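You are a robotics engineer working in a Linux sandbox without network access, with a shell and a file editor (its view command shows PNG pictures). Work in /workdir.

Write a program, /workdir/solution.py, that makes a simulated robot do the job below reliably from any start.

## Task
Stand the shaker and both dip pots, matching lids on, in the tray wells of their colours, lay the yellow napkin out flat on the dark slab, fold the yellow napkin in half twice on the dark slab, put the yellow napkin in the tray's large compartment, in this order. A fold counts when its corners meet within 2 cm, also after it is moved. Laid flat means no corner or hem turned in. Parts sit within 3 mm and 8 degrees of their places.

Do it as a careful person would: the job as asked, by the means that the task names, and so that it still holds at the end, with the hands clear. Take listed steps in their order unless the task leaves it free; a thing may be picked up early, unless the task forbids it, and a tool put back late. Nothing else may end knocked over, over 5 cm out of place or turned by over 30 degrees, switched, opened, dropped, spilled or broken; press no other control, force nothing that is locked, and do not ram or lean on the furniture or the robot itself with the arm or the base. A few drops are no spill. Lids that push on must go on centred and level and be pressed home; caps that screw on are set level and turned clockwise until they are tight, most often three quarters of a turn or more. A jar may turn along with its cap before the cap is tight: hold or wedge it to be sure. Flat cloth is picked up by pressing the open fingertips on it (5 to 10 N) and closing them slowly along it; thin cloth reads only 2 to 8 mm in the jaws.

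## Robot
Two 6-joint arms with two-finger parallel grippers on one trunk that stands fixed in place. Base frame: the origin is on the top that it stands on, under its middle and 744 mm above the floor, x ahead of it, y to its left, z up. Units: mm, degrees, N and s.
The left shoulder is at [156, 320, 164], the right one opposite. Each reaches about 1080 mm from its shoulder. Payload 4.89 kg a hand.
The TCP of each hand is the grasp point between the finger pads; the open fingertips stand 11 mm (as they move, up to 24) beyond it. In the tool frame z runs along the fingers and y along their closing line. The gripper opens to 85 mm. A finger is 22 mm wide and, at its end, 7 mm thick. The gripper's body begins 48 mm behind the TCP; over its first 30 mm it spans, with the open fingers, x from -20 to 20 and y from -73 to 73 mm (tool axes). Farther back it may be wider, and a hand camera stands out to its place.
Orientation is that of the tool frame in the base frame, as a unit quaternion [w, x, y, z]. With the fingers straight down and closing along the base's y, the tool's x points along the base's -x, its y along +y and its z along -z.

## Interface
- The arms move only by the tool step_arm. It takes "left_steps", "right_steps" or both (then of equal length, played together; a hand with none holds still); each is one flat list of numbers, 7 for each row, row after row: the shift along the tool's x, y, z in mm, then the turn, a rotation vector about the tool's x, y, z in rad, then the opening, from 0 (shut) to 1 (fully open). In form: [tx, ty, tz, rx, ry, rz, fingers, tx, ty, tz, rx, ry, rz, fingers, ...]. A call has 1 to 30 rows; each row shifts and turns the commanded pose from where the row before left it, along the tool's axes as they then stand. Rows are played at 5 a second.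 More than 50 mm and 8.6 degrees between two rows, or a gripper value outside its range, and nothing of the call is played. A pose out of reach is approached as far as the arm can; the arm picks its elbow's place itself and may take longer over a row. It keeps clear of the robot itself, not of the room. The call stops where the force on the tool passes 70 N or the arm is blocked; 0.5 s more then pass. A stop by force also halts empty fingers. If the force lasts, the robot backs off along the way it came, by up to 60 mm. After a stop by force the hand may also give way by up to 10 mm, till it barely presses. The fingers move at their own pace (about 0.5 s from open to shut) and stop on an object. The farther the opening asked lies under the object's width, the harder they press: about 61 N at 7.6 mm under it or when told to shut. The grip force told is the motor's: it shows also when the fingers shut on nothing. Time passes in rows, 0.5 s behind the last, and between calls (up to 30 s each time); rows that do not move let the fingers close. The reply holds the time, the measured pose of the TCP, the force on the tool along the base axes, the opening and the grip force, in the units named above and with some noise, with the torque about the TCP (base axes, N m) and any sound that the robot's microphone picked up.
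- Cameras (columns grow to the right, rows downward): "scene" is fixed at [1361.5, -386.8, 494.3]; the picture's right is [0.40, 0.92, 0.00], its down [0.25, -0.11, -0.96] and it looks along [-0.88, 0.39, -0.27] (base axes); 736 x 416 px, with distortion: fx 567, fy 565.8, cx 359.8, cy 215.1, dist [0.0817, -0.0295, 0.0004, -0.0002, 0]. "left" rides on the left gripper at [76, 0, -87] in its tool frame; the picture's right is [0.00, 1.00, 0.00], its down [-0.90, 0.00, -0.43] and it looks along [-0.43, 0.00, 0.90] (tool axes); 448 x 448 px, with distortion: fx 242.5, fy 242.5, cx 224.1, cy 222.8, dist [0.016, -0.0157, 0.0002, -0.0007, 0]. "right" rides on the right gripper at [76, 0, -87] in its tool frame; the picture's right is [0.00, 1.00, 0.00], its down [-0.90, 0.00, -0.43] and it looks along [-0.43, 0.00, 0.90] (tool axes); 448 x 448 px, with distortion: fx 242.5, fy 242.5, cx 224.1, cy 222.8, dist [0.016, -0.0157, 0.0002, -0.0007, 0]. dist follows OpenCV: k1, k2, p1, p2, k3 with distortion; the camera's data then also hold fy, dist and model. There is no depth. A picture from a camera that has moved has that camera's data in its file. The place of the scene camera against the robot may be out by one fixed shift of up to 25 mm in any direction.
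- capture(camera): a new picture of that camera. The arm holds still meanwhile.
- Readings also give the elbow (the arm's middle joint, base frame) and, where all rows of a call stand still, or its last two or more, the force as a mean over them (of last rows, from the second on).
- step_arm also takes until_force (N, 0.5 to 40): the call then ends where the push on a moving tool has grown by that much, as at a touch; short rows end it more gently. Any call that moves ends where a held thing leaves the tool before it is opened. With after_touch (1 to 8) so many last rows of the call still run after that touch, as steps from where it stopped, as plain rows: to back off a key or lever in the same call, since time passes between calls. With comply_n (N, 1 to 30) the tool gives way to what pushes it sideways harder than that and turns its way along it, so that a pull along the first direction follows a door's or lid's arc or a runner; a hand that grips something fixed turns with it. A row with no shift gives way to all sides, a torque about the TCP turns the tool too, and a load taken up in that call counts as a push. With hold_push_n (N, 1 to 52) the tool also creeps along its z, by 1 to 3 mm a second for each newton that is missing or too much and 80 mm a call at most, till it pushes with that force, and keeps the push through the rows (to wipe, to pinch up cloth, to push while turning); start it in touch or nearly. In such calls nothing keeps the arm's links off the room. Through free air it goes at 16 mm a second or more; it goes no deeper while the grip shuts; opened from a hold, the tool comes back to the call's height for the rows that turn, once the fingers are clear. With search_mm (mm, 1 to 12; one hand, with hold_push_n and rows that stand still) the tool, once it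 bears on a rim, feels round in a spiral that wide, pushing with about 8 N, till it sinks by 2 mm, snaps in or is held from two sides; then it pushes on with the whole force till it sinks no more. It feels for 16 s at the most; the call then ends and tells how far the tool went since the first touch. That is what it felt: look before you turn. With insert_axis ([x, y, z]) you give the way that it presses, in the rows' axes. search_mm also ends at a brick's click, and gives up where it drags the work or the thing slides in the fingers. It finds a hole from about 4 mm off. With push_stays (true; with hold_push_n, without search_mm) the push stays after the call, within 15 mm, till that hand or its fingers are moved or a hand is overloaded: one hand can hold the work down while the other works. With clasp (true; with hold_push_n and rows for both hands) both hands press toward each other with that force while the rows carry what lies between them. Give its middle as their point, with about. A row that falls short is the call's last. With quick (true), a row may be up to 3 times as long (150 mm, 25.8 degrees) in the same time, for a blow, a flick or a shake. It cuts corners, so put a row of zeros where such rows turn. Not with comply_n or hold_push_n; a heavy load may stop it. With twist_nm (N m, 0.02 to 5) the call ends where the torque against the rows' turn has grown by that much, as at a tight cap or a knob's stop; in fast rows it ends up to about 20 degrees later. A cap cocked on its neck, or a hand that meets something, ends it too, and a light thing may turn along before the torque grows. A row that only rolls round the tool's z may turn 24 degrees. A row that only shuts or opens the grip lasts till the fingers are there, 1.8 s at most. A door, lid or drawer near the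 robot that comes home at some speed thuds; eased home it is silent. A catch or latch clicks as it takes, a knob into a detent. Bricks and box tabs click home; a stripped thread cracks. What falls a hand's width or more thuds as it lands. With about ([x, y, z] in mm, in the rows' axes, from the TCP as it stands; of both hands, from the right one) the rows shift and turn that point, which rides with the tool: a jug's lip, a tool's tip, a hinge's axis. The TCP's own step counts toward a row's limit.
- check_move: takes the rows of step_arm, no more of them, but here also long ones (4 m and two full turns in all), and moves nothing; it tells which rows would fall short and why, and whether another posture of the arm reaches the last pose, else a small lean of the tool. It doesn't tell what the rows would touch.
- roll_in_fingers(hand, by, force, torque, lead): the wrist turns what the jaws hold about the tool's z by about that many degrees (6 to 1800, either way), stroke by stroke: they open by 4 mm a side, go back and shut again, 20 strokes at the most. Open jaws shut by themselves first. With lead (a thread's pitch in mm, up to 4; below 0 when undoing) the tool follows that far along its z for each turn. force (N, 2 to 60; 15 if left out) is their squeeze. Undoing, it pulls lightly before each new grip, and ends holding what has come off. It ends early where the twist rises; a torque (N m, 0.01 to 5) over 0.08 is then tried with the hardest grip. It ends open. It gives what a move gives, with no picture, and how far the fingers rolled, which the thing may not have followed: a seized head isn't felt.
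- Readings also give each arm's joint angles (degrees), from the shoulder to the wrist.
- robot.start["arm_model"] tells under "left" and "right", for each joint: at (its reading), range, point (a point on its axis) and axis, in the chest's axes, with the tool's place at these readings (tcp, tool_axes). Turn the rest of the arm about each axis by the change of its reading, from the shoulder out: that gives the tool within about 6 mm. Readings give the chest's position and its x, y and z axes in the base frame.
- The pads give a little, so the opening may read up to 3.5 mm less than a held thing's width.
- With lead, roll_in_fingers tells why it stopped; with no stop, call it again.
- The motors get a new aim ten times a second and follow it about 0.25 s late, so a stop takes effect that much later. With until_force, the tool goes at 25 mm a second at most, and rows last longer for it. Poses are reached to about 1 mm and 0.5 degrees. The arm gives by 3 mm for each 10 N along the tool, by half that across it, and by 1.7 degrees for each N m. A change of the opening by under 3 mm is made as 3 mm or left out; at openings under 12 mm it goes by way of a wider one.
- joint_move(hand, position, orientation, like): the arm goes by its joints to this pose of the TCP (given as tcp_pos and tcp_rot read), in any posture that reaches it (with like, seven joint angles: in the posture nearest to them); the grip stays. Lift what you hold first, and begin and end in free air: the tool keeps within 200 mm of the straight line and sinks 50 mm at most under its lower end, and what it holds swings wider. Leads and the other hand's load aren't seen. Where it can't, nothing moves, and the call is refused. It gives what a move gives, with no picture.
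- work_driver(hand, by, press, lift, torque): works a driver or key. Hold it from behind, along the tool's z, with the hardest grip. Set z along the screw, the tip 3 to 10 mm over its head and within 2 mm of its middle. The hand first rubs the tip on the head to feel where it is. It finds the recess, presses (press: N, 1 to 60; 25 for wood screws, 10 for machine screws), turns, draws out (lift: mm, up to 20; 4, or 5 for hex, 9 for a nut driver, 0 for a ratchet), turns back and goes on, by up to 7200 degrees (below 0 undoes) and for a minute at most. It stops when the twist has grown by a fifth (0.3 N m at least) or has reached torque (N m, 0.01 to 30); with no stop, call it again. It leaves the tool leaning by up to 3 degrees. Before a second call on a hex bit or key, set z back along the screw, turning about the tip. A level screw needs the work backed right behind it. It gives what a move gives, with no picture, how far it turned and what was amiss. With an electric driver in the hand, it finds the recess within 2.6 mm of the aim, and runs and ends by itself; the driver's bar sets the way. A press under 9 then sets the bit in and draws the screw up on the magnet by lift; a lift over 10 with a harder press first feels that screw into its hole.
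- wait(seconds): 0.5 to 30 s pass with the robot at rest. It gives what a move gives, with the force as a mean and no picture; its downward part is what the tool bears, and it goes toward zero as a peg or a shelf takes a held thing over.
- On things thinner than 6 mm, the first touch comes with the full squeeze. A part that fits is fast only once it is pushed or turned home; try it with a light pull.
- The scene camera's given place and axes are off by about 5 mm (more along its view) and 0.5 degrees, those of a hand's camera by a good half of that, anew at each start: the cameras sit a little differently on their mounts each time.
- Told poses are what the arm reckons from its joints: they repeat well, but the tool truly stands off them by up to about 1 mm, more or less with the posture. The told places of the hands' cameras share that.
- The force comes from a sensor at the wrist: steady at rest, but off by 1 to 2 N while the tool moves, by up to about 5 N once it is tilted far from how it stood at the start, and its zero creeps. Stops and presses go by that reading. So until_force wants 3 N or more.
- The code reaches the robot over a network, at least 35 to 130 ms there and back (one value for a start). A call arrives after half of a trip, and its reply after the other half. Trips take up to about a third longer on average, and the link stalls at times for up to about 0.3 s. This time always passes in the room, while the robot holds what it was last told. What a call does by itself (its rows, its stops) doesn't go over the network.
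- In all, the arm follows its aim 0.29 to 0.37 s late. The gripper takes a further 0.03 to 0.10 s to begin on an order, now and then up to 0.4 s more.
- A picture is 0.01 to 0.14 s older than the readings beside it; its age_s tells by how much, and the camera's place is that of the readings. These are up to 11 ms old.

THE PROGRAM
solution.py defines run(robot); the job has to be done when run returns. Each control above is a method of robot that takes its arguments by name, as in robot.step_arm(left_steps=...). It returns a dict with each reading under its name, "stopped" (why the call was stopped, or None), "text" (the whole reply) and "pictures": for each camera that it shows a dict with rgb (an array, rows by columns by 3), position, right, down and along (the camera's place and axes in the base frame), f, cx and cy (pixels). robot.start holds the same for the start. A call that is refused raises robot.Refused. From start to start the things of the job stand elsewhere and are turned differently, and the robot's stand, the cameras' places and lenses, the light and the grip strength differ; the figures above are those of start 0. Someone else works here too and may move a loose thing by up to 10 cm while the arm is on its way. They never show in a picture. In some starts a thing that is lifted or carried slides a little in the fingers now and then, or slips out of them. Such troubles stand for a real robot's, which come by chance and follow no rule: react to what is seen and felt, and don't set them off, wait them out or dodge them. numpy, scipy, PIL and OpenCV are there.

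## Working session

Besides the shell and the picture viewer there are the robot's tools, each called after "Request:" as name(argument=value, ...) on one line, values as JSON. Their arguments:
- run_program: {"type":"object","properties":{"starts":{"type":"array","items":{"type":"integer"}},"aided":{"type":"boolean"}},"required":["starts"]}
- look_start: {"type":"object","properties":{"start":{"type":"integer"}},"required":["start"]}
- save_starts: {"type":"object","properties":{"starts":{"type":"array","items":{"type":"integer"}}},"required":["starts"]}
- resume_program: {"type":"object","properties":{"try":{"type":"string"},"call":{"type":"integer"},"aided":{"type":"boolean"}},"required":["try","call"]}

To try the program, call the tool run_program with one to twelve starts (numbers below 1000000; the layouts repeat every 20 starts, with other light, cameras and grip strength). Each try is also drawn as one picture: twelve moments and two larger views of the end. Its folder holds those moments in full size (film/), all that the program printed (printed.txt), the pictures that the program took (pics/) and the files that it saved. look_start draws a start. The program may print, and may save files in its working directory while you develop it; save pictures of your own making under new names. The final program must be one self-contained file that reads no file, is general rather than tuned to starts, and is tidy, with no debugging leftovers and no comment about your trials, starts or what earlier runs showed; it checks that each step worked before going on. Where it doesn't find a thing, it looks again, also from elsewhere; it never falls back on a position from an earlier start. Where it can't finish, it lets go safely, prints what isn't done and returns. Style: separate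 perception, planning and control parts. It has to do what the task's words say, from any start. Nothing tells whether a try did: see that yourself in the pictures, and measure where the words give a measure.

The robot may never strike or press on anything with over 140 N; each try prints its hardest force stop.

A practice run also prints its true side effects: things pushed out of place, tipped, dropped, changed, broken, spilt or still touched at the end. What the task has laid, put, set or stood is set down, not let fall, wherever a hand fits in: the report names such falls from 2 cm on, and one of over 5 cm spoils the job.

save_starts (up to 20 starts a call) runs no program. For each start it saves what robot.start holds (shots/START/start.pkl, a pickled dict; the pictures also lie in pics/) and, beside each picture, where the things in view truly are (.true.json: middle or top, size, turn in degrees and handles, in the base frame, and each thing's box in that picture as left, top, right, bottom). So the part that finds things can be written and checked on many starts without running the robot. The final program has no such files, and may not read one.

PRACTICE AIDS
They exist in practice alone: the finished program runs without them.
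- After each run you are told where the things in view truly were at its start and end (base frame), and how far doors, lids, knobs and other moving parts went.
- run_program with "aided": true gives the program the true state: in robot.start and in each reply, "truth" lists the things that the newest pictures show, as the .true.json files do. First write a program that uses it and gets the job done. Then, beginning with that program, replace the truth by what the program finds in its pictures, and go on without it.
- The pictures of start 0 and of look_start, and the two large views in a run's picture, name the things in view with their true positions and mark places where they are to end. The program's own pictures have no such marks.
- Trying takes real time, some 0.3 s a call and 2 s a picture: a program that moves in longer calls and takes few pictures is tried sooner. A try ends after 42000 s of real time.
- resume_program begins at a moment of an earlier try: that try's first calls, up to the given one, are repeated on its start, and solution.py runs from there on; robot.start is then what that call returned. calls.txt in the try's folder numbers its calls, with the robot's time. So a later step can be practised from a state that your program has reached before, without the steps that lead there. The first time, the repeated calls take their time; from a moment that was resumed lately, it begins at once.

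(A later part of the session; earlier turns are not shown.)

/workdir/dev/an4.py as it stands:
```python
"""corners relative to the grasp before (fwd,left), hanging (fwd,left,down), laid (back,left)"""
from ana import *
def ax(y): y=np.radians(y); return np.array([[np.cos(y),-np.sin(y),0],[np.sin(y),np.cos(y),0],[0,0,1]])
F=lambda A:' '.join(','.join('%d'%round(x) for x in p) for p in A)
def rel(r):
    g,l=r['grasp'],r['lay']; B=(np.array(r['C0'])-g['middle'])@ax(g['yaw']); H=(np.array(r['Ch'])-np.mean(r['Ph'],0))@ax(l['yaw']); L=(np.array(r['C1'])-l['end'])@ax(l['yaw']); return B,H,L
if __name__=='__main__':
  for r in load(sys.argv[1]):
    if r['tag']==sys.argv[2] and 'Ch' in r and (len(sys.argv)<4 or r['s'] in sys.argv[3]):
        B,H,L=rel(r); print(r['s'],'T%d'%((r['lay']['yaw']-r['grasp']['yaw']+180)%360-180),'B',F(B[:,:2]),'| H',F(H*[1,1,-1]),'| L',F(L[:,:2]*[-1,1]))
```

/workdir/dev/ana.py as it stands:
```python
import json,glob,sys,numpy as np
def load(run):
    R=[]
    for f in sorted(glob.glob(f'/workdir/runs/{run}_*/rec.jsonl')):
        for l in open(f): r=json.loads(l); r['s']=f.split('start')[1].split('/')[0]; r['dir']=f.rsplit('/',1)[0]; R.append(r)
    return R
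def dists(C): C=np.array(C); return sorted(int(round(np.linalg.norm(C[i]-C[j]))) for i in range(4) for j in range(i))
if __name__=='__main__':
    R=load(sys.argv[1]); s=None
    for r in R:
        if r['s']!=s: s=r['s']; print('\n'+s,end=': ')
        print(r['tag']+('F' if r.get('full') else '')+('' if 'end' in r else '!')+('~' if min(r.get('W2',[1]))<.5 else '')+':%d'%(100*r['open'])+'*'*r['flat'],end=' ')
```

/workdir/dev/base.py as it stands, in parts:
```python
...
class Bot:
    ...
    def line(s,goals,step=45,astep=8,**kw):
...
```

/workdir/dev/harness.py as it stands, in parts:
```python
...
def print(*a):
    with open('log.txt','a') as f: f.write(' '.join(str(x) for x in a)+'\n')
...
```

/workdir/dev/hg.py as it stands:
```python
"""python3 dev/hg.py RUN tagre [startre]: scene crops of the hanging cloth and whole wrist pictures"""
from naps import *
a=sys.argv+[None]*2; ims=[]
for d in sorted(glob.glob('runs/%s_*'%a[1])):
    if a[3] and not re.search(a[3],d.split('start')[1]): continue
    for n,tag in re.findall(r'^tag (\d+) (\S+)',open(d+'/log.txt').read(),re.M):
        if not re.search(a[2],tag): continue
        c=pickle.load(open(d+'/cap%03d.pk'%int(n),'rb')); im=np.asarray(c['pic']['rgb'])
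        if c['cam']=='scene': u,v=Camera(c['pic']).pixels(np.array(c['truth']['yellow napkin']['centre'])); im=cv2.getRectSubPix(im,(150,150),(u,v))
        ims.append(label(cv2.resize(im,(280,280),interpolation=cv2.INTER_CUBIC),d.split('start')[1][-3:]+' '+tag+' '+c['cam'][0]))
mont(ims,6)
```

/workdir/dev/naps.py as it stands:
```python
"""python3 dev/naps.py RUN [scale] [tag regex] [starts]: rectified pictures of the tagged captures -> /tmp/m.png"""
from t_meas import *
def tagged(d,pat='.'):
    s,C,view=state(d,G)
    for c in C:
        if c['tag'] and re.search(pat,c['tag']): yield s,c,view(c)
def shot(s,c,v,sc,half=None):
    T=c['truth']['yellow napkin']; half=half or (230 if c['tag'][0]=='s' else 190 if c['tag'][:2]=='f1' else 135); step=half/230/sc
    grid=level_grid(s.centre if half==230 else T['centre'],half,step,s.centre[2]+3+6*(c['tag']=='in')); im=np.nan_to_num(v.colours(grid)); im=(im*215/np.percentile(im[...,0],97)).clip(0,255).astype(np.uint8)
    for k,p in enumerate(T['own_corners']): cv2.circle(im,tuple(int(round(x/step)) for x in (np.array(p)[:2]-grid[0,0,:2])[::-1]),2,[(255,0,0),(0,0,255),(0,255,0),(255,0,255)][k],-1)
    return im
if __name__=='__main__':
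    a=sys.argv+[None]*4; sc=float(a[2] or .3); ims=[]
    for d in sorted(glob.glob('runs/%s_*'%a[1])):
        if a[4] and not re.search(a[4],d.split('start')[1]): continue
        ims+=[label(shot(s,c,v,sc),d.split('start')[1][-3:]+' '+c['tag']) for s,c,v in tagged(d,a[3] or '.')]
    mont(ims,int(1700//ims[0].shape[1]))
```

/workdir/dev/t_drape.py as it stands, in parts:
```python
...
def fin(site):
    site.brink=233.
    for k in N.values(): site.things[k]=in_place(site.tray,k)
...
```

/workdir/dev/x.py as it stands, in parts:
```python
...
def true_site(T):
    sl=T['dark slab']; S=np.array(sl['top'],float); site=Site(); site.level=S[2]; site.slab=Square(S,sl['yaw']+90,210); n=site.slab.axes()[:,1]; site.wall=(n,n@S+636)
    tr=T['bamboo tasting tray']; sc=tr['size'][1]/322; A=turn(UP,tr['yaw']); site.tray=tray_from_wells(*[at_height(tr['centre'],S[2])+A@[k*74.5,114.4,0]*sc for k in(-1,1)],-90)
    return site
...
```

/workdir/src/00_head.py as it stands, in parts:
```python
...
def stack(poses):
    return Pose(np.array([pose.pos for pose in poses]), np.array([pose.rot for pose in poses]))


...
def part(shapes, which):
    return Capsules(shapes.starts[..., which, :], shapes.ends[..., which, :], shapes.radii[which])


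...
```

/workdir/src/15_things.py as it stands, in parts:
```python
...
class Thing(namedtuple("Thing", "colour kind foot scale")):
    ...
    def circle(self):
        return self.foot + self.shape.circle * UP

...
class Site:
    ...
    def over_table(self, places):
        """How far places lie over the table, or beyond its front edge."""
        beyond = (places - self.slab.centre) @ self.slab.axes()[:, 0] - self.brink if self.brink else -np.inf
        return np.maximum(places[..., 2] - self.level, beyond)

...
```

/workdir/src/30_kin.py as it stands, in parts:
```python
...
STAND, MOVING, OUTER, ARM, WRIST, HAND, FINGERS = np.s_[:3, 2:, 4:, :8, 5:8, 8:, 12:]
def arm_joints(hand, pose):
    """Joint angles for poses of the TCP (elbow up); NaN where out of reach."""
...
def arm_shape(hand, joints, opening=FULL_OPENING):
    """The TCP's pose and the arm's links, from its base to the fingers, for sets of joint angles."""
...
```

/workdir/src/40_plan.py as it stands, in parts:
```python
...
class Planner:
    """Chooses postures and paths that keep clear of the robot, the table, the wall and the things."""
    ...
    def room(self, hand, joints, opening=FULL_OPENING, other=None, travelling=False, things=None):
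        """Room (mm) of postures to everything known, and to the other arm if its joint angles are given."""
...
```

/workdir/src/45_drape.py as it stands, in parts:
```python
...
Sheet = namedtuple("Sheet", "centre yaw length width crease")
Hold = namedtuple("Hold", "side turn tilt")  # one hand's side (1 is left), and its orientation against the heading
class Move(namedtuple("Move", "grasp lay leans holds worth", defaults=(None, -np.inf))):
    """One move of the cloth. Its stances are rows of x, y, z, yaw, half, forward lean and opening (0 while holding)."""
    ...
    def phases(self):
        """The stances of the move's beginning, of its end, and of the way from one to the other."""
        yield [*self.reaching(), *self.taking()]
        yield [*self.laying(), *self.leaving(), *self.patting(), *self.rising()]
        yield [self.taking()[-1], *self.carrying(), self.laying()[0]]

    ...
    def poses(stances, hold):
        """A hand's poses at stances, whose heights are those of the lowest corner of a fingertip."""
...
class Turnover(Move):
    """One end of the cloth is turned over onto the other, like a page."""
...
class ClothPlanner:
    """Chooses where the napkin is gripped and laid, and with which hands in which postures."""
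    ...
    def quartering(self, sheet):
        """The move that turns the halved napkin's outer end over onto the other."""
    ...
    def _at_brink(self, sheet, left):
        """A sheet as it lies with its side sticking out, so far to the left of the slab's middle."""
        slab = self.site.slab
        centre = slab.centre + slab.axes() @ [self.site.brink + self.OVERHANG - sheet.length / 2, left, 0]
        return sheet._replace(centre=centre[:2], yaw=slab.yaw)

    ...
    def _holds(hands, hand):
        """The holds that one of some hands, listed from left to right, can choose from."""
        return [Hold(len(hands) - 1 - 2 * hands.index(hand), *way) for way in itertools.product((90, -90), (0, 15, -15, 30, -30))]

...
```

View /tmp/m.png

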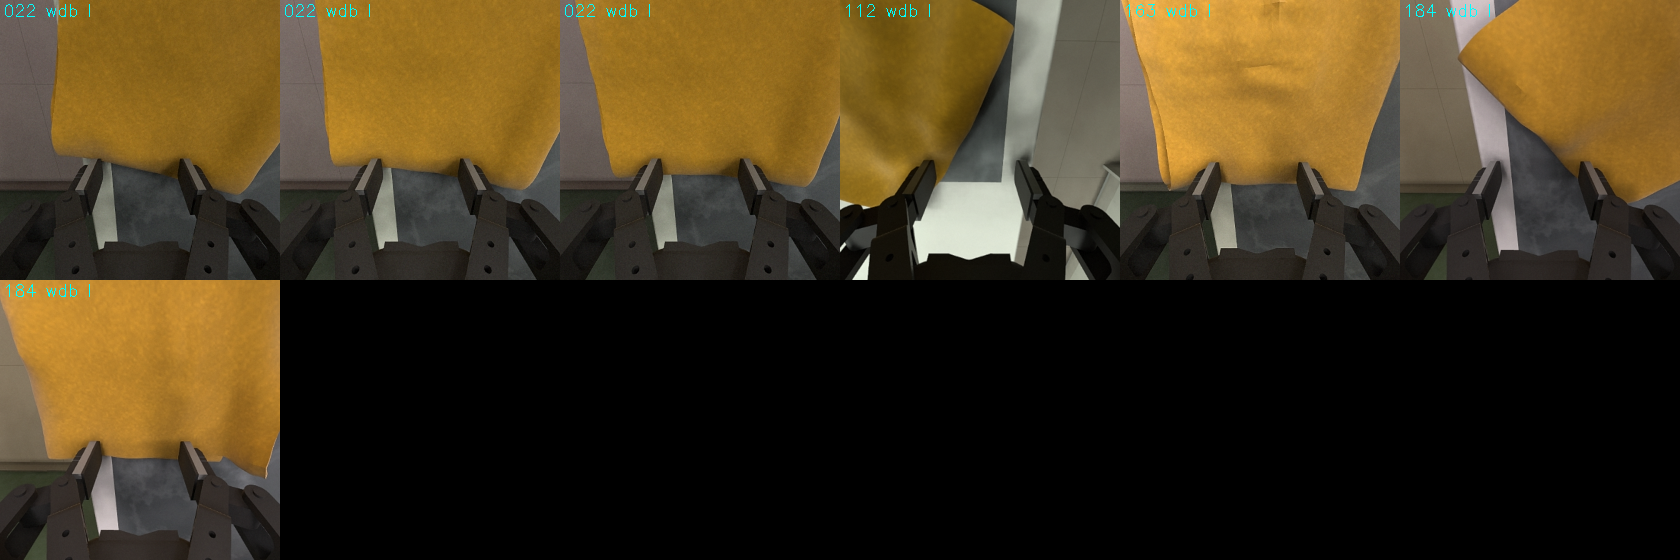

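```bash
cd /workdir/dev && cat t_why.py t_drape.py td.sh; cat ../src/30_kin.py
```

```text
from t_drape import *
def parts(site,hand,q,op=38):
    L=arm_shape(hand,np.nan_to_num(q),op)[1]; m=part(L,MOVING); n,d=site.wall
    lows=np.minimum(m.starts[...,2],m.ends[...,2])-m.radii-site.level
    lift,bend,pitch=np.radians(q[...,1:4]).T; wr=UPPER_ARM*np.sin(lift)+FOREARM*np.sin(lift+bend)+WRIST_DROP*np.cos(lift+bend-pitch)
    return dict(nan=np.where(np.isnan(q).any(-1),-999,999),wrst=gap(part(L,WRIST),part(L,STAND))-30,stand=stand_room(L,L),trunk=np.minimum(gap(part(L,np.s_[2:12]),TRUNK)-14,gap(part(L,FINGERS),TRUNK)-6),
      lim=4*np.minimum(q-JOINT_RANGE[:,0],JOINT_RANGE[:,1]-q).min(-1)-12,sing=np.min([4*(q[...,2]-16),4*(65-abs(q[...,4]-90)),wr-90],0),low=2*(lows[...,:-2].min(-1)-22),
      wall=d-15-(np.maximum(m.starts@n,m.ends@n)+m.radii).max(-1),things=2*gap(m,site.obstacles()))
def why(site,dr,hand,sd):
    best=None
    for t,ti in itertools.product((90,-90),(0,15,-15,30,-30)):
        P=parts(site,hand,arm_joints(hand,dr.poses(Hold(sd,t,ti)))); k=min(P,key=lambda k:np.nan_to_num(P[k],nan=999).min()); v=np.nan_to_num(P[k],nan=999)
        if best is None or v.min()>best[0]: best=(v.min(),k,v.argmin(),ti)
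    return '%s:%d %s@%d t%d'%(hand[0],*best)
H=lambda y:at_height(heading(y),0)
if __name__=='__main__':
  for s in(5,15,17,2):
    site=true_site(s)[0]; fin(site); sl=site.slab; co=site.tray.compartment; CA=Manner(44,138,215,215,175,None)
    print(s,*['%d sh%d %s |'%(wrap(co.yaw+q),gap(dr.sheet(),site.obstacles()).min(),why(site,dr,'left',0)) for q in(0,90,180,270) for dr in [Drape(Grasp(sl.centre+85*H(0),0,0),Lay(co.centre+65*H(co.yaw+q),co.yaw+q,0),CA,(0,20),None)]])
  for s in(0,16):
    site=true_site(s)[0]; fin(site); sl=site.slab; SP=Manner(38,side-46,80,side+20,side,None); c=sl.centre+35*sl.axes()[:,0]
    for q in(0,90,180,-90):
        dr=Drape(Grasp(c+134*H(sl.yaw+q),sl.yaw+q,147),Lay(c+118*H(sl.yaw+q),sl.yaw+q,0),SP,(0,0),None)
        print(s,q,'sheet %d'%gap(dr.sheet(),joined(TRUNK,site.obstacles())).min(),*[why(site,dr,h,sd) for h,sd in(('left',1),('right',-1),('left',-1),('right',1))],sep=' | ')
from t_plan import *
def fin(site):
    site.brink=233.
    for k in N.values(): site.things[k]=in_place(site.tray,k)
def f(d):
    if not d: return '-'
    return '%d%s%s'%(round(wrap(d.lay.yaw-site.slab.yaw)),{30:'~~',40:'~'}.get(abs(d.grasp.lean),''),''.join('' if not h.tilt and len(d.holds)>1 else k[0]+str(abs(h.tilt)//15) for k,h in d.holds.items()))+('' if d.leans==d.LEANS[0] else '^%d'%d.LEANS.index(d.leans))
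H=lambda y:at_height(heading(y),0)
def rect(c,yaw,d,w):
    C=[c[:2]+turn(UP,yaw)[:2,:2]@[a*d/2,b*w/2] for a,b in((1,-1),(1,1),(-1,1),(-1,-1),(1,-1))]
    return Napkin(np.vstack([np.linspace(p,q,int(span(p,q)),endpoint=False) for p,q in zip(C,C[1:])]))
class E: pass
if __name__=='__main__':
  for s in eval(sys.argv[1]):
    site,st,T=true_site(s); fin(site); e=E(); e.arms=None; e.site=site; e.planner=Planner(site); F=Folding(e); sl=site.slab; t0=time.time(); o=[]
    C=np.array(T['yellow napkin']['own_corners'])[:,:2]; e1=turn(UP,-33)[:2,:2]@unit(C[3]-C[1]); e2=left_of(e1); Q=[C[1],C[1]+185*e1,C[3],C[1]+125*e2,C[1]]
    nap=Napkin(np.vstack([np.linspace(p,q,int(span(p,q)),endpoint=False) for p,q in zip(Q,Q[1:])]))
    for i in range(9):
        m=F.plan(nap); o+=[type(m).__name__[:2]+(f(m).replace('-180','180') if not isinstance(m,Slide) else '')+('' if not m or isinstance(m,(Stow,Turnover)) else '@%d'%round((m.lay.centre-sl.centre)@sl.axes()[:,1]))]
        if not m or isinstance(m,Stow): break
        F.note(m); F.stage+=type(m) not in(Slide,Spread); nap=rect(m.lay.centre,sl.yaw,(320,320,320,165)[F.stage],(320,320,165,165)[F.stage])
    print(s,*o,'%.0fs'%(time.time()-t0),flush=True)
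cd /workdir/dev; (python3 t_drape.py 'range(10)' > /tmp/a 2>&1 & python3 t_drape.py 'range(10,20)' > /tmp/b 2>&1; wait); cat /tmp/a /tmp/b | sed 's/@0//g; s/Tu180/Tu/'
# ======================================================================================
# Planning: the arms
# ======================================================================================

SHOULDER = np.array([60.0, -420.0, 164.0])  # of the right arm; the left arm is its mirror image
MIRROR = {"right": np.array([1.0, 1.0, 1.0]), "left": np.array([1.0, -1.0, 1.0])}
UPPER_ARM, FOREARM, WRIST_DROP, WRIST_SIDE, ARM_SIDE, HAND_LENGTH = 425.0, 392.0, 100.0, 127.0, 134.0, 242.0
JOINT_RANGE = np.array([[-170, 170], [-95, 112], [2, 164], [-66, 273], [-170, 170], [-175, 175]], float)
CAMERA_MOUNT = np.array([76.0, 0.0, -87.0])
TRUNK = capsules([((0, 0, 0), (0, 0, 40), 50), ((-80, 0, 95), (55, 0, 95), 27), ((-80, 0, 102), (-80, 0, 102), 32),
                  ((-5, 0, 100), (-170, 0, 800), 18)])
STAND, MOVING, OUTER, ARM, WRIST, HAND, FINGERS = np.s_[:3, 2:, 4:, :8, 5:8, 8:, 12:]


def arm_joints(hand, pose):
    """Joint angles for poses of the TCP (elbow up); NaN where out of reach."""
    mirror = MIRROR[hand]
    x_tool, z_tool = pose.rot[..., 0] * mirror, pose.rot[..., 2] * mirror
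    wrist = pose.pos * mirror - HAND_LENGTH * z_tool - SHOULDER
    with np.errstate(invalid="ignore", divide="ignore"):
        q1 = np.arctan2(wrist[..., 1], wrist[..., 0]) - np.arcsin(ARM_SIDE / np.hypot(wrist[..., 0], wrist[..., 1]))
        out = np.stack([np.cos(q1), np.sin(q1), 0 * q1], -1)
        side = np.cross(UP, out)
        drop = unit(np.cross(z_tool, side))
        fore_end = wrist - WRIST_DROP * drop
        r, z = dot(fore_end, out), fore_end[..., 2]
        q3 = np.arccos((r * r + z * z - UPPER_ARM ** 2 - FOREARM ** 2) / (2 * UPPER_ARM * FOREARM))
    q2 = np.arctan2(r, z) - np.arctan2(FOREARM * np.sin(q3), UPPER_ARM + FOREARM * np.cos(q3))
    q4 = q2 + q3 + np.pi - (np.arctan2(dot(drop, out), drop[..., 2]) + np.pi / 2) % (2 * np.pi)
    q5 = np.arccos(np.clip(dot(z_tool, side), -1, 1))
    q6 = np.arctan2(dot(x_tool, np.cross(drop, z_tool)), -dot(x_tool, drop))
    return np.degrees(np.stack([wrap(q1, 2 * np.pi), q2, q3, q4, q5, q6], -1))


def arm_shape(hand, joints, opening=FULL_OPENING):
    """The TCP's pose and the arm's links, from its base to the fingers, for sets of joint angles."""
    q1, q2, q3, q4, q5, q6 = np.moveaxis(np.radians(joints), -1, 0)[..., None]
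    out = np.concatenate([np.cos(q1), np.sin(q1), 0 * q1], -1)
    side = np.cross(UP, out)
    upper, fore, drop = (np.sin(a) * out + np.cos(a) * UP for a in (q2, q2 + q3, q2 + q3 + np.pi / 2 - q4))
    z_tool = np.cos(q5) * side + np.sin(q5) * np.cross(side, drop)
    x_tool = np.sin(q6) * np.cross(drop, z_tool) - np.cos(q6) * drop
    y_tool = np.cross(z_tool, x_tool)
    shoulder = SHOULDER + 0 * out
    elbow = shoulder + UPPER_ARM * upper
    fore_end = elbow + FOREARM * fore + (ARM_SIDE - WRIST_SIDE) * side
    wrist = fore_end + WRIST_DROP * drop + WRIST_SIDE * side
    tcp = wrist + HAND_LENGTH * z_tool
    opening = np.asarray(opening)[..., None]
    knuckle, tip = (28 + 0.28 * opening) * y_tool, (opening / 2 + 2) * y_tool
    camera, box = tcp + 76 * x_tool - 95 * z_tool, tcp - 55 * x_tool - 95 * z_tool
    tips = tcp + (tip_reach(opening) - 11) * z_tool
    links = capsules([
        (shoulder - 164 * UP, shoulder + 10 * UP, 72),
        (shoulder + 38 * side, shoulder + 158 * side, 60),
        (shoulder + 138 * side, shoulder + 138 * side + 400 * upper, 50),
        (elbow + 27 * side, elbow + 147 * side, 55),
        (elbow + 7 * side, fore_end, 38),
        (fore_end - 20 * side, fore_end + 120 * side, 40),
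        (wrist - 110 * drop, wrist + 10 * drop, 40),
        (wrist - 20 * z_tool, tcp - 142 * z_tool, 40),
        (tcp - 142 * z_tool, tcp - 110 * z_tool, 38),
        (camera, camera, 28),
        (box, box, 25),
        (tcp - 55 * z_tool - knuckle, tcp - 55 * z_tool + knuckle, 22),
        (tips + tip, tcp - 35 * z_tool + tip + 12 * y_tool, 12),
        (tips - tip, tcp - 35 * z_tool - tip - 12 * y_tool, 12)])
    mirror = MIRROR[hand]
    x_tool, z_tool = x_tool * mirror, z_tool * mirror
    pose = Pose(tcp * mirror, np.stack([x_tool, np.cross(z_tool, x_tool), z_tool], -1))
    return pose, Capsules(links.starts * mirror, links.ends * mirror, links.radii)


def own_room(joints, links):
    """How much room (mm) postures leave to the arm itself, the trunk, the joints' ends and singular postures."""
    lift, bend, pitch = np.moveaxis(np.radians(joints[..., 1:4]), -1, 0)
    wrist_reach = UPPER_ARM * np.sin(lift) + FOREARM * np.sin(lift + bend) + WRIST_DROP * np.cos(lift + bend - pitch)
    return np.min([gap(part(links, WRIST), part(links, STAND)) - 30, stand_room(links, links),
                   gap(part(links, np.s_[2:12]), TRUNK) - 14, gap(part(links, FINGERS), TRUNK) - 6,
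                   4 * np.minimum(joints - JOINT_RANGE[:, 0], JOINT_RANGE[:, 1] - joints).min(-1) - 12,
                   4 * (joints[..., 2] - 16), 4 * (65 - abs(joints[..., 4] - 90)), wrist_reach - 90], axis=0)


def stand_room(links, stand_links):
    """A hand's room to an arm's stand, round which the robot keeps a wide berth."""
    return (gap(part(links, HAND), part(stand_links, STAND)) - 24) / 2


def mutual_room(links, other_links):
    """How much room the two arms leave to each other."""
    return np.min([gap(part(links, ARM), other_links) - 15, gap(links, part(other_links, ARM)) - 15,
                   stand_room(links, other_links), gap(part(links, HAND), part(other_links, HAND)) - 4], axis=0)
```

```bash
cd /workdir/dev && cat > t_tu2.py <<'E'
from t_drape import *
TI=eval(sys.argv[2])
ClothPlanner._holds=staticmethod(lambda hands,hand:[Hold(len(hands)-1-2*hands.index(hand),*w) for w in itertools.product((90,-90),TI)])
ClothPlanner.SCOOP_LEANS=(30,)
for s in eval(sys.argv[1]):
    site=true_site(s)[0]; fin(site); sl=site.slab; P=ClothPlanner(Planner(site)); o=[]
    for left in range(-120,121,40):
        r='-'
        for L in((0,40),(0,25),(0,10),(-10,0),(-20,-10)):
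            Turnover.LEANS=(L,); m=P.quartering(P._at_brink(Sheet(None,0,320,162,1),left))
            if m: r='%d'%L[1]; break
        o.append(r.rjust(3))
    print(s,sl.centre[:2].round(),round(sl.yaw),*o,flush=True)
E
(python3 t_tu2.py 'range(20)' '(0,15,-15,30,-30)' > /tmp/a & python3 t_tu2.py 'range(20)' '(0,15,-15,30,-30,45,-45)' > /tmp/b; wait); paste /tmp/a <(cut -d']' -f2 /tmp/b)
```

```text
0 [222. 125.] -32   -   - -10   0   0   0   0	 -32   -   - -10   0   0   0   0
1 [284.  98.] -2  40  40  40  40  40  10   -	 -2  40  40  40  40  40  10   -
2 [269.  64.] -11  40  10  25  25  25  10  10	 -11  40  10  25  25  25  10  10
3 [300.  54.] -3  40  40  40  40  40  40  10	 -3  40  40  40  40  40  40  10
4 [307.  65.] -6  40  10  40  40  40  25  10	 -6  40  10  40  40  40  25  10
5 [318.   6.] -10  10  25  40  40  25  25  25	 -10  10  25  40  40  25  25  25
6 [340.  89.] -6  40  40  25  25  40  25  10	 -6  40  40  25  25  40  25  10
7 [324. -70.] 2  10  25  40  40  40  25  40	 2  10  25  40  40  40  25  40
8 [298. 112.] -2  10  40  40  40  25  10   0	 -2  10  40  40  40  25  10   0
9 [313.  25.] -6  40  40  25  40  40  40  25	 -6  40  40  25  40  40  40  25
10 [268.   3.] -9  40  40  25  40  40  25  25	 -9  40  40  25  40  40  25  25
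11 [282.  66.] -5  40  10  40  40  40  25  10	 -5  40  10  40  40  40  25  10
12 [312. 144.] -2  40  40  40  40  10   0   0	 -2  40  40  40  40  10   0   0
13 [303.  20.] -3  40  40  40  40  40  40  40	 -3  40  40  40  40  40  40  40
14 [331.  31.] -6  40  40  25  40  40  40  25	 -6  40  40  25  40  40  40  25
15 [302.  -7.] 6  25  40  40  40  40  40  40	 6  25  40  40  40  40  40  40
16 [ 261. -138.] -3   -   0  10  25  40   -   -	 -3   -   0  10  25  40   -   -
17 [324. 117.] -3  10  40  40  40  25  10   0	 -3  10  40  40  40  25  10   0
18 [318.  12.] -3  40  40  40  40  40  40  40	 -3  40  40  40  40  40  40  40
19 [306.  -3.] -6  40  40  40  40  40  40  40	 -6  40  40  40  40  40  40  40
```

```bash
cd /workdir/dev && python3 - <<'E'
from an4 import *
for r in load('031')+load('032'):
    if r['tag']=='f2' and 'Cd' in r:
        g=r['grasp']; A=ax(g['yaw']); B,R,D,L=[(np.array(r[k])-g['middle'])@A for k in('C0','Cr','Cd','C1')]; o=np.argsort(B[:,0]); m,f=o[:2],o[2:]
        print(r['s'],g['lean'],r['leans'],'hang',round(g['hang']),'fixB',F(B[f]),'scoop',F((R-B)[f]),'arc',F((D-R)[f]),'Fr',F(r['Fr']),'Fd',F(r['Fd']),r['W'][-1])
E
cd ..; python3 dev/hg.py 032 '^w[rdp]f2$' '1184|960|1112'
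```

```text
781 -40 [0, 25] hang 142 fixB 291,-83,7 293,-92,5 scoop -1,0,0 -1,1,0 arc 5,-3,1 2,-1,-5 Fr -1,2,0 -1,0,1 Fd 1,3,2 0,-1,0 [['r', 0.0, 2.0, 41.7], ['l', 0.0, 2.0, 41.4]]
827 -40 [0, 25] hang 141 fixB 296,63,1 297,56,10 scoop -1,0,0 -1,0,0 arc 6,9,0 2,3,-9 Fr -1,0,1 -1,-1,0 Fd 1,0,4 0,-1,1 [['r', 0.0, 2.0, 48.2], ['l', 0.0, 2.0, 35.1]]
892 -40 [-20, -10] hang 138 fixB 295,-75,0 304,-58,0 scoop 0,0,0 0,0,0 arc 2,1,0 -2,1,0 Fr -1,-1,2 -1,0,0 Fd 0,0,2 0,-1,1 [['r', 0.0, 2.0, 41.1], ['l', 0.0, 2.0, 40.5]]
939 -40 [-20, -10] hang 135 fixB 298,-66,1 299,-68,4 scoop 0,0,0 0,0,0 arc 9,5,0 11,4,1 Fr 1,-1,-1 2,1,-2 Fd 1,1,2 1,0,-1 [['r', 0.0, 1.9, 27.9], ['l', 0.0, 1.9, 59.0]]
950 -40 [-20, -10] hang 142 fixB 303,-75,0 309,-73,0 scoop -1,1,0 -1,1,0 arc 1,-1,0 -1,-1,0 Fr -2,-1,-1 -1,-1,0 Fd 0,0,6 1,0,3 [['r', 0.0, 1.9, 77.2], ['l', 0.0, 1.9, 35.7]]
1022 -40 [0, 10] hang 140 fixB 296,74,3 304,64,1 scoop 0,0,0 0,1,0 arc 0,1,0 0,1,0 Fr 0,2,0 5,1,2 Fd 1,2,1 0,0,3 [['r', 0.0, 2.4, 13.7], ['l', 0.0, 1.9, 28.8]]
1112 -55 [0, 40] hang 139 fixB 289,-68,2 301,-73,1 scoop 0,0,0 0,0,0 arc 0,0,0 0,-1,0 Fr 2,2,4 3,-1,-1 Fd 1,-1,0 0,-1,-1 [['r', 0.0, 1.9, 58.8], ['l', 0.0, 1.9, 23.6]]
1146 -55 [0, 25] hang 143 fixB 302,64,0 303,80,0 scoop 1,0,0 0,0,0 arc 0,0,0 1,0,0 Fr -2,1,-1 -1,2,0 Fd 2,-2,1 1,-1,0 [['r', 0.0, 1.4, 76.2], ['l', 0.0, 2.2, 25.1]]
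1163 -55 [0, 40] hang 139 fixB 300,70,0 303,61,0 scoop 0,0,0 0,0,0 arc 0,1,0 0,0,0 Fr 0,1,1 2,-2,1 Fd 2,0,-1 0,0,0 [['r', 0.0, 1.9, 36.2], ['l', 0.0, 1.9, 36.4]]
1184 -30 [0, 40] hang 137 fixB 283,56,10 295,71,4 scoop -10,-6,0 -10,-6,0 arc -2,1,-10 0,3,-1 Fr 0,1,3 -2,2,-1 Fd 0,-1,0 0,4,2 [['r', 0.0, 1.6, 89.3], ['l', 0.0, 1.9, 50.0]]
960 -30 [-20, -10] hang 141 fixB 304,70,1 305,72,2 scoop -1,0,0 -1,0,0 arc 8,-2,0 9,-1,0 Fr 1,2,3 1,-1,-1 Fd 1,0,2 1,0,-1 [['r', 0.0, 1.9, 31.0], ['l', 0.0, 1.9, 30.7]]
```

View /tmp/m.png

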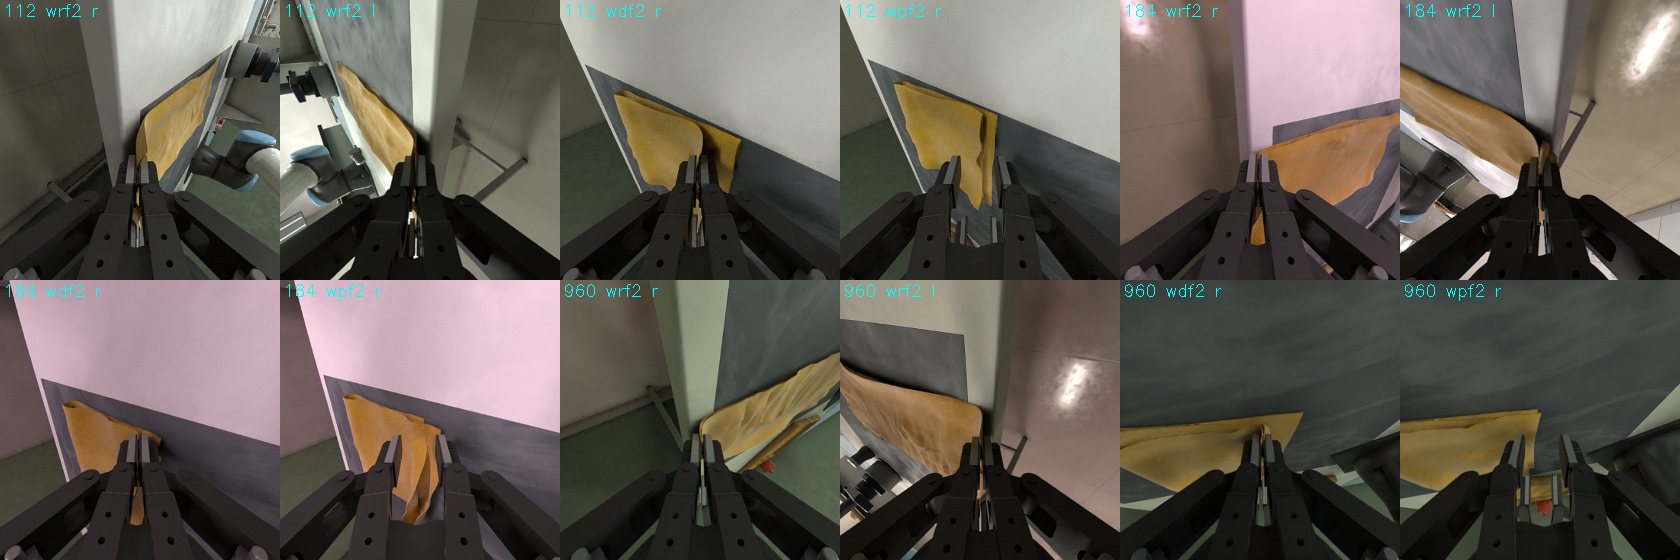

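```bash
cd /workdir/dev && sed -i 's/^ClothPlanner.SCOOP_LEANS=.*/ClothPlanner.SCOOP_LEANS=(int(sys.argv[3]),)/; s/print(s,sl.centre\[:2\].round(),round(sl.yaw),/print(s,/' t_tu2.py; (python3 t_tu2.py 'range(20)' '(0,15,-15,30,-30)' 55 > /tmp/a & python3 t_tu2.py 'range(20)' '(0,15,-15,30,-30)' 45 > /tmp/b; wait); paste /tmp/a /tmp/b; bash td.sh
```

```text
0   -   -   -   -   -   -   -	0   -   -   -   -   0 -10   -
1   -   -   -   -   -   -   -	1  40  40  10   0 -10   -   -
2   -   -   -   -   -   -   -	2  25  10  10   0   0   0 -10
3   -   -   -   -   -   -   -	3  10  40  40  10   0   0 -10
4   -   -   -   -   -   -   -	4  40  10  40  10   0   0 -10
5   -   -   -   -   -   -   -	5 -10  10  40  40  10  10   0
6   -   -   -   -   -   -   -	6  40  40  25  10   0   0   0
7   -   -   -   -   -   -   -	7 -10   0   0  10  40  25  10
8   -   -   -   -   -   -   -	8  10  40  10   0 -10   -   -
9   -   -   -   -   -   -   -	9   0  40  25  40  10   0   0
10   -   -   -   -   -   -   -	10   -   0  25  40  10   0   0
11   -   -   -   -   -   -   -	11  10  10  25  10   0 -10   -
12   -   -   -   -   -   -   -	12  40  10   0   0   -   -   -
13   -   -   -   -   -   -   -	13   0  10  40  40  10   0   0
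14   -   -   -   -   -   -   -	14  10  40  25  40  10  10   0
15   -   -   -   -   -   -   -	15   0   0  10  40  40  10   -
16   -   -   -   -   -   -   -	16   -   -   -   -   -   -   -
17   -   -   -   -   -   -   -	17  10  40  10   0   0   0 -10
18   -   -   -   -   -   -   -	18   0  10  40  40  10  10   0
19   -   -   -   -   -   -   -	19   -   0  40  40  25  10   0
0 Sp90r2 Sl Fl90l1@40 Dr90l2@72 Sl@72 Tur1l1^3 Sl@72 St-27l1 25s
1 Sp90r2 Sl Fl180r1l1^1@-28 Dr-90l1@-72 Sl@-72 Tur1l1 Sl@-72 St-78l1 11s
2 Sp90l1r1 Sl Fl180r1l1^1@-40 Dr90@-108 Sl@-108 Tur1l1 Sl@-83 St-79l0^1 24s
3 Sp90l1r1 Sl Fl-175l1@-28 Dr-90l1@-36 Sl@-36 Tur1l1 Sl@-36 St-7l0 12s
4 Sp100r1l1 Sl Fl180r1l1@-40 Dr90r1@-108 Sl@-108 Tur1l1 Sl@-108 St-22l1 19s
5 Sp110r1l1 Sl Fl90r1l1@40 Dr90r1l1@72 Sl@72 Tur1l1^2 Sl@72 St-5l0 18s
6 Sp90l2 Sl Fl85r1l1 Dr90r1l1@-72 Sl@-72 Tur1l1 Sl@-72 St-84l1 12s
7 Sp90r2 Sl Fl180r1l1@40 Dr90l1@36 Sl@61 Tur1l1 Sl@61 St-95l0^2 16s
8 Sp90l1 Sl Fl180l1^1@-40 Dr-90l1@-72 Sl@-97 Tur1l1 Sl@-97 St-14l0 18s
9 Sp100r1l1 Sl Fl85r1l1 Dr90r1@-72 Sl@-72 Tur1l1 Sl@-47 St-96~l1 13s
10 Sp90r1l1 Sl Fl180@-40 Dr90r1 Sl Tur1l1 Sl St79~l2^1 21s
11 Sp90l1r1 Sl Fl180r1l1^1@-28 Dr-90l1@-36 Sl@-61 Tur1l1 Sl@-61 St-1l0 13s
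12 Sp90l2 Sl Fl-85l1@-28 Dr-90r1@-108 Sl@-108 Tur1l1^1 Sl@-108 St-56l1 18s
13 Sp90r1l1 Sl Fl-175l1 Dr-90r1 Sl Tur1l1 Sl St-98l1 11s
14 Sp100r1l1 Sl Fl85 Dr90 Sl Tur1l1^1 Sl St61l1^2 16s
15 Sp90r2 Sl Fl180r1 Dr-90r1 Sl Tur1l1 Sl St108l0^3 18s
16 Sp90r2@28 Sl@28 Fl-5l1r1@-28 Dr90r1@72 Sl@72 Tur1l1^3 Sl@72 St-86r0 25s
17 Sp90l2 Sl Fl-85l1 Dr90r1@-108 Sl@-108 Tur1l1 Sl@-108 St-70l1^2 14s
18 Sp90r1l1 Sl Fl180l1 Dr90r1@-36 Sl@-36 Tur1l1 Sl@-36 St-83l1 12s
19 Sp90r1l1 Sl Fl180l1 Dr90r1@-36 Sl@-36 Tur1l1 Sl@-36 St-167r1^1 15s
```

```bash
cd /workdir/dev && sed -i 's/^TI=.*/TI=(0,15,-15,30,-30); ClothPlanner.END_INSETS=eval(sys.argv[2])/' t_tu2.py; (python3 t_tu2.py 'range(20)' '(15,15)' 55 > /tmp/a & python3 t_tu2.py 'range(20)' '(15,15)' 70 > /tmp/b; wait); paste /tmp/a /tmp/b
```

```text
0   -   -   -   -   0   0 -10	0   -   - -10   0   0   0 -10
1  40  40  10   0   -   -   -	1  40  40  40  40  25  10   -
2  40  25  10   0   0 -10 -10	2  40  25  25  25  25  10  10
3  10  40  40  10   0   0   -	3  40  40  40  40  40  25  10
4  40  40  25  10   0   0 -10	4  40  40  40  40  40  25  10
5 -10  10  25  40  10  10   0	5  25  40  25  10  10  10   0
6  25  40  10  10   0   0   0	6  40  40  10  10  10  10  10
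7 -10   0   0  10  40  25  10	7  10  25  40  40  40  25  40
8  40  25   0   0   -   -   -	8  40  40  40  40  25  10   0
9   0  40  40  25  10   0   0	9  40  40  40  25  40  40  25
10   -   0  40  40  10   0   0	10  40  40  40  40  40  25  25
11  10  40  10   0   0   -   -	11  40  40  40  40  40  25  10
12  40  10   0 -10   -   -   -	12  40  40  40  25  10   0   -
13   0  10  40  40  10   0   0	13  40  40  40  40  40  40  25
14  10  25  40  25  10  10   0	14  40  40  10  25  10  10  25
15   0   0  10  40  40   0   -	15  25  40  40  40  40  40  40
16   -   -   -   -   -   -   -	16   -   0  10  25  40   -   -
17  40  25  10   0   0 -10   -	17  40  40  40  40  25  10   0
18   0  10  40  40  10   0   0	18  40  40  40  40  40  40  40
19   -   0  40  40  10  10   0	19  40  40  40  40  40  40  40
```

```bash
cd /workdir/dev && cat > t_x.py <<'E'
from t_drape import *
np.set_printoptions(linewidth=200,suppress=True)
site=true_site(1)[0]; fin(site); P=ClothPlanner(Planner(site)); ClothPlanner.END_INSETS=(15,15)
for ln in(30,55,70):
    ClothPlanner.SCOOP_LEANS=(ln,); P._choose=lambda k,g,l:k(g[0],l[0],(0,40)); m=P.quartering(P._at_brink(Sheet(None,0,320,162,1),0)); st=np.array(next(m.phases()))
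    for hand in ('right','left'):
        hs=P._holds(('right','left'),hand); q=arm_joints(hand,stack([Move.poses(st,h) for h in hs])); r=P.planner.room(hand,q,st[:,6]); print(ln,hand,r.min(-1).round(),r.argmin(-1))
        L=arm_shape(hand,np.nan_to_num(q),st[:,6])[1]; mv=part(L,MOVING); lows=site.over_table(np.array(mv[:2])).min(0)-mv.radii; print('   low',lows[...,:-2].min((1,2)).round(),lows[...,:-2].min(1).argmin(-1)+2)
E
python3 t_x.py; grep -n -A8 "def over_table" ../src/15_things.py
```

```text
30 right [59. 55. 55. 42. 41. 59. 55. 55. 42. 41.] [3 3 3 3 3 3 3 3 3 2]
   low [27. 26. 26. 22. 22. 27. 26. 26. 22. 22.] [11 11 11 11  9 11 11 11 11  9]
30 left [59. 55. 55. 42. 41. 59. 55. 55. 42. 41.] [3 3 3 3 2 3 3 3 3 3]
   low [27. 26. 26. 22. 22. 27. 26. 26. 22. 22.] [11 11 11 11  9 11 11 11 11  9]
55 right [120.  74.  44.  -4. -50. 120.  64.  44. -22. -50.] [1 3 3 3 3 1 1 3 1 3]
   low [42. 31. 23. 11. -1. 42. 31. 23. 11. -1.] [ 9 10  9 10  9  9 10  9 10  9]
55 left [121.  74.  44.  -4. -50. 121.  74.  44.  -4. -50.] [3 3 3 3 3 3 3 3 3 3]
   low [42. 31. 23. 11. -1. 42. 31. 23. 11. -1.] [ 9 10  9 10  9  9 10  9 10  9]
70 right [  17.   84. -999.   66. -999.   17. -999.   84. -999.   15.] [1 3 1 3 1 1 1 3 1 3]
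   low [ 33.  33.  33.  29. 117.  33.  33.  33. 117.  16.] [11 11 11 10  2 11 11 11  2  9]
70 left [83. 84. 84. 66. 15. 83. 84. 84. 66. 15.] [3 3 3 3 3 3 3 3 3 3]
   low [33. 33. 33. 29. 16. 33. 33. 33. 29. 16.] [11 11 11 10  9 11 11 11 10  9]
222:    def over_table(self, places):
223-        """How far places lie over the table, or beyond its front edge."""
224-        beyond = (places - self.slab.centre) @ self.slab.axes()[:, 0] - self.brink if self.brink else -np.inf
225-        return np.maximum(places[..., 2] - self.level, beyond)
226-
227-    def over_background(self, places):
228-        """How far places lie from the space behind the table, where the cameras don't look and things may stand."""
229-        before = (places - self.slab.centre) @ self.slab.axes()[:, 0] + 2.15 * self.slab.half if self.slab else places[..., 0] + 130
230-        return np.maximum(places[..., 2] - self.level - 280, before)
```

```bash
cd /workdir/dev && cat > outl2.py <<'E'
"""python3 outl2.py RUN tagre a:b [startre]: outlines in the slab's frame with true corners"""
from an4 import *
import re,cv2,itertools
a=sys.argv+[None]; ims=[]; lo,hi=map(int,a[3].split(':')); K=.5
for s,G in itertools.groupby(load(a[1]),lambda r:r['s']):
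  if a[4] and not re.search(a[4],s): continue
  for r in [r for r in list(G)[1:] if re.search(a[2],r['tag'])][lo:hi]:
    c,yaw,_=r['slab']; A=ax(yaw)[:2,:2]; px=lambda P:np.int32(((np.array(P)[:,:2]-c[:2])@A*K+[120,140])[:,::-1]*8); im=np.full((270,280,3),60,np.uint8)
    cv2.rectangle(im,(35,15),(245,225),(20,20,20),-1); cv2.fillPoly(im,[px(r['outline'])],(40,170,220),cv2.LINE_AA,3); y=int(120+K*r['brink']); cv2.line(im,(0,y),(280,y),(255,255,255))
    for p,col in zip(px(r['C1']),[(0,0,255),(255,0,0),(0,255,0),(255,0,255)]): cv2.circle(im,tuple(map(int,p)),16,col,-1,cv2.LINE_AA,3)
    cv2.putText(im,'%s %s %d =%d'%(s,r['tag'],100*r['open'],r['judged']),(2,12),0,.45,(255,255,0)); ims.append(im)
ims+=[0*ims[0]]*(-len(ims)%6); cv2.imwrite('/tmp/m.png',np.vstack([np.hstack(ims[i:i+6]) for i in range(0,len(ims),6)]))
E
python3 outl2.py 032 '^s' 0:2 '1022|1089|1146|960|1047|1112'
```

```text
(no output)
```

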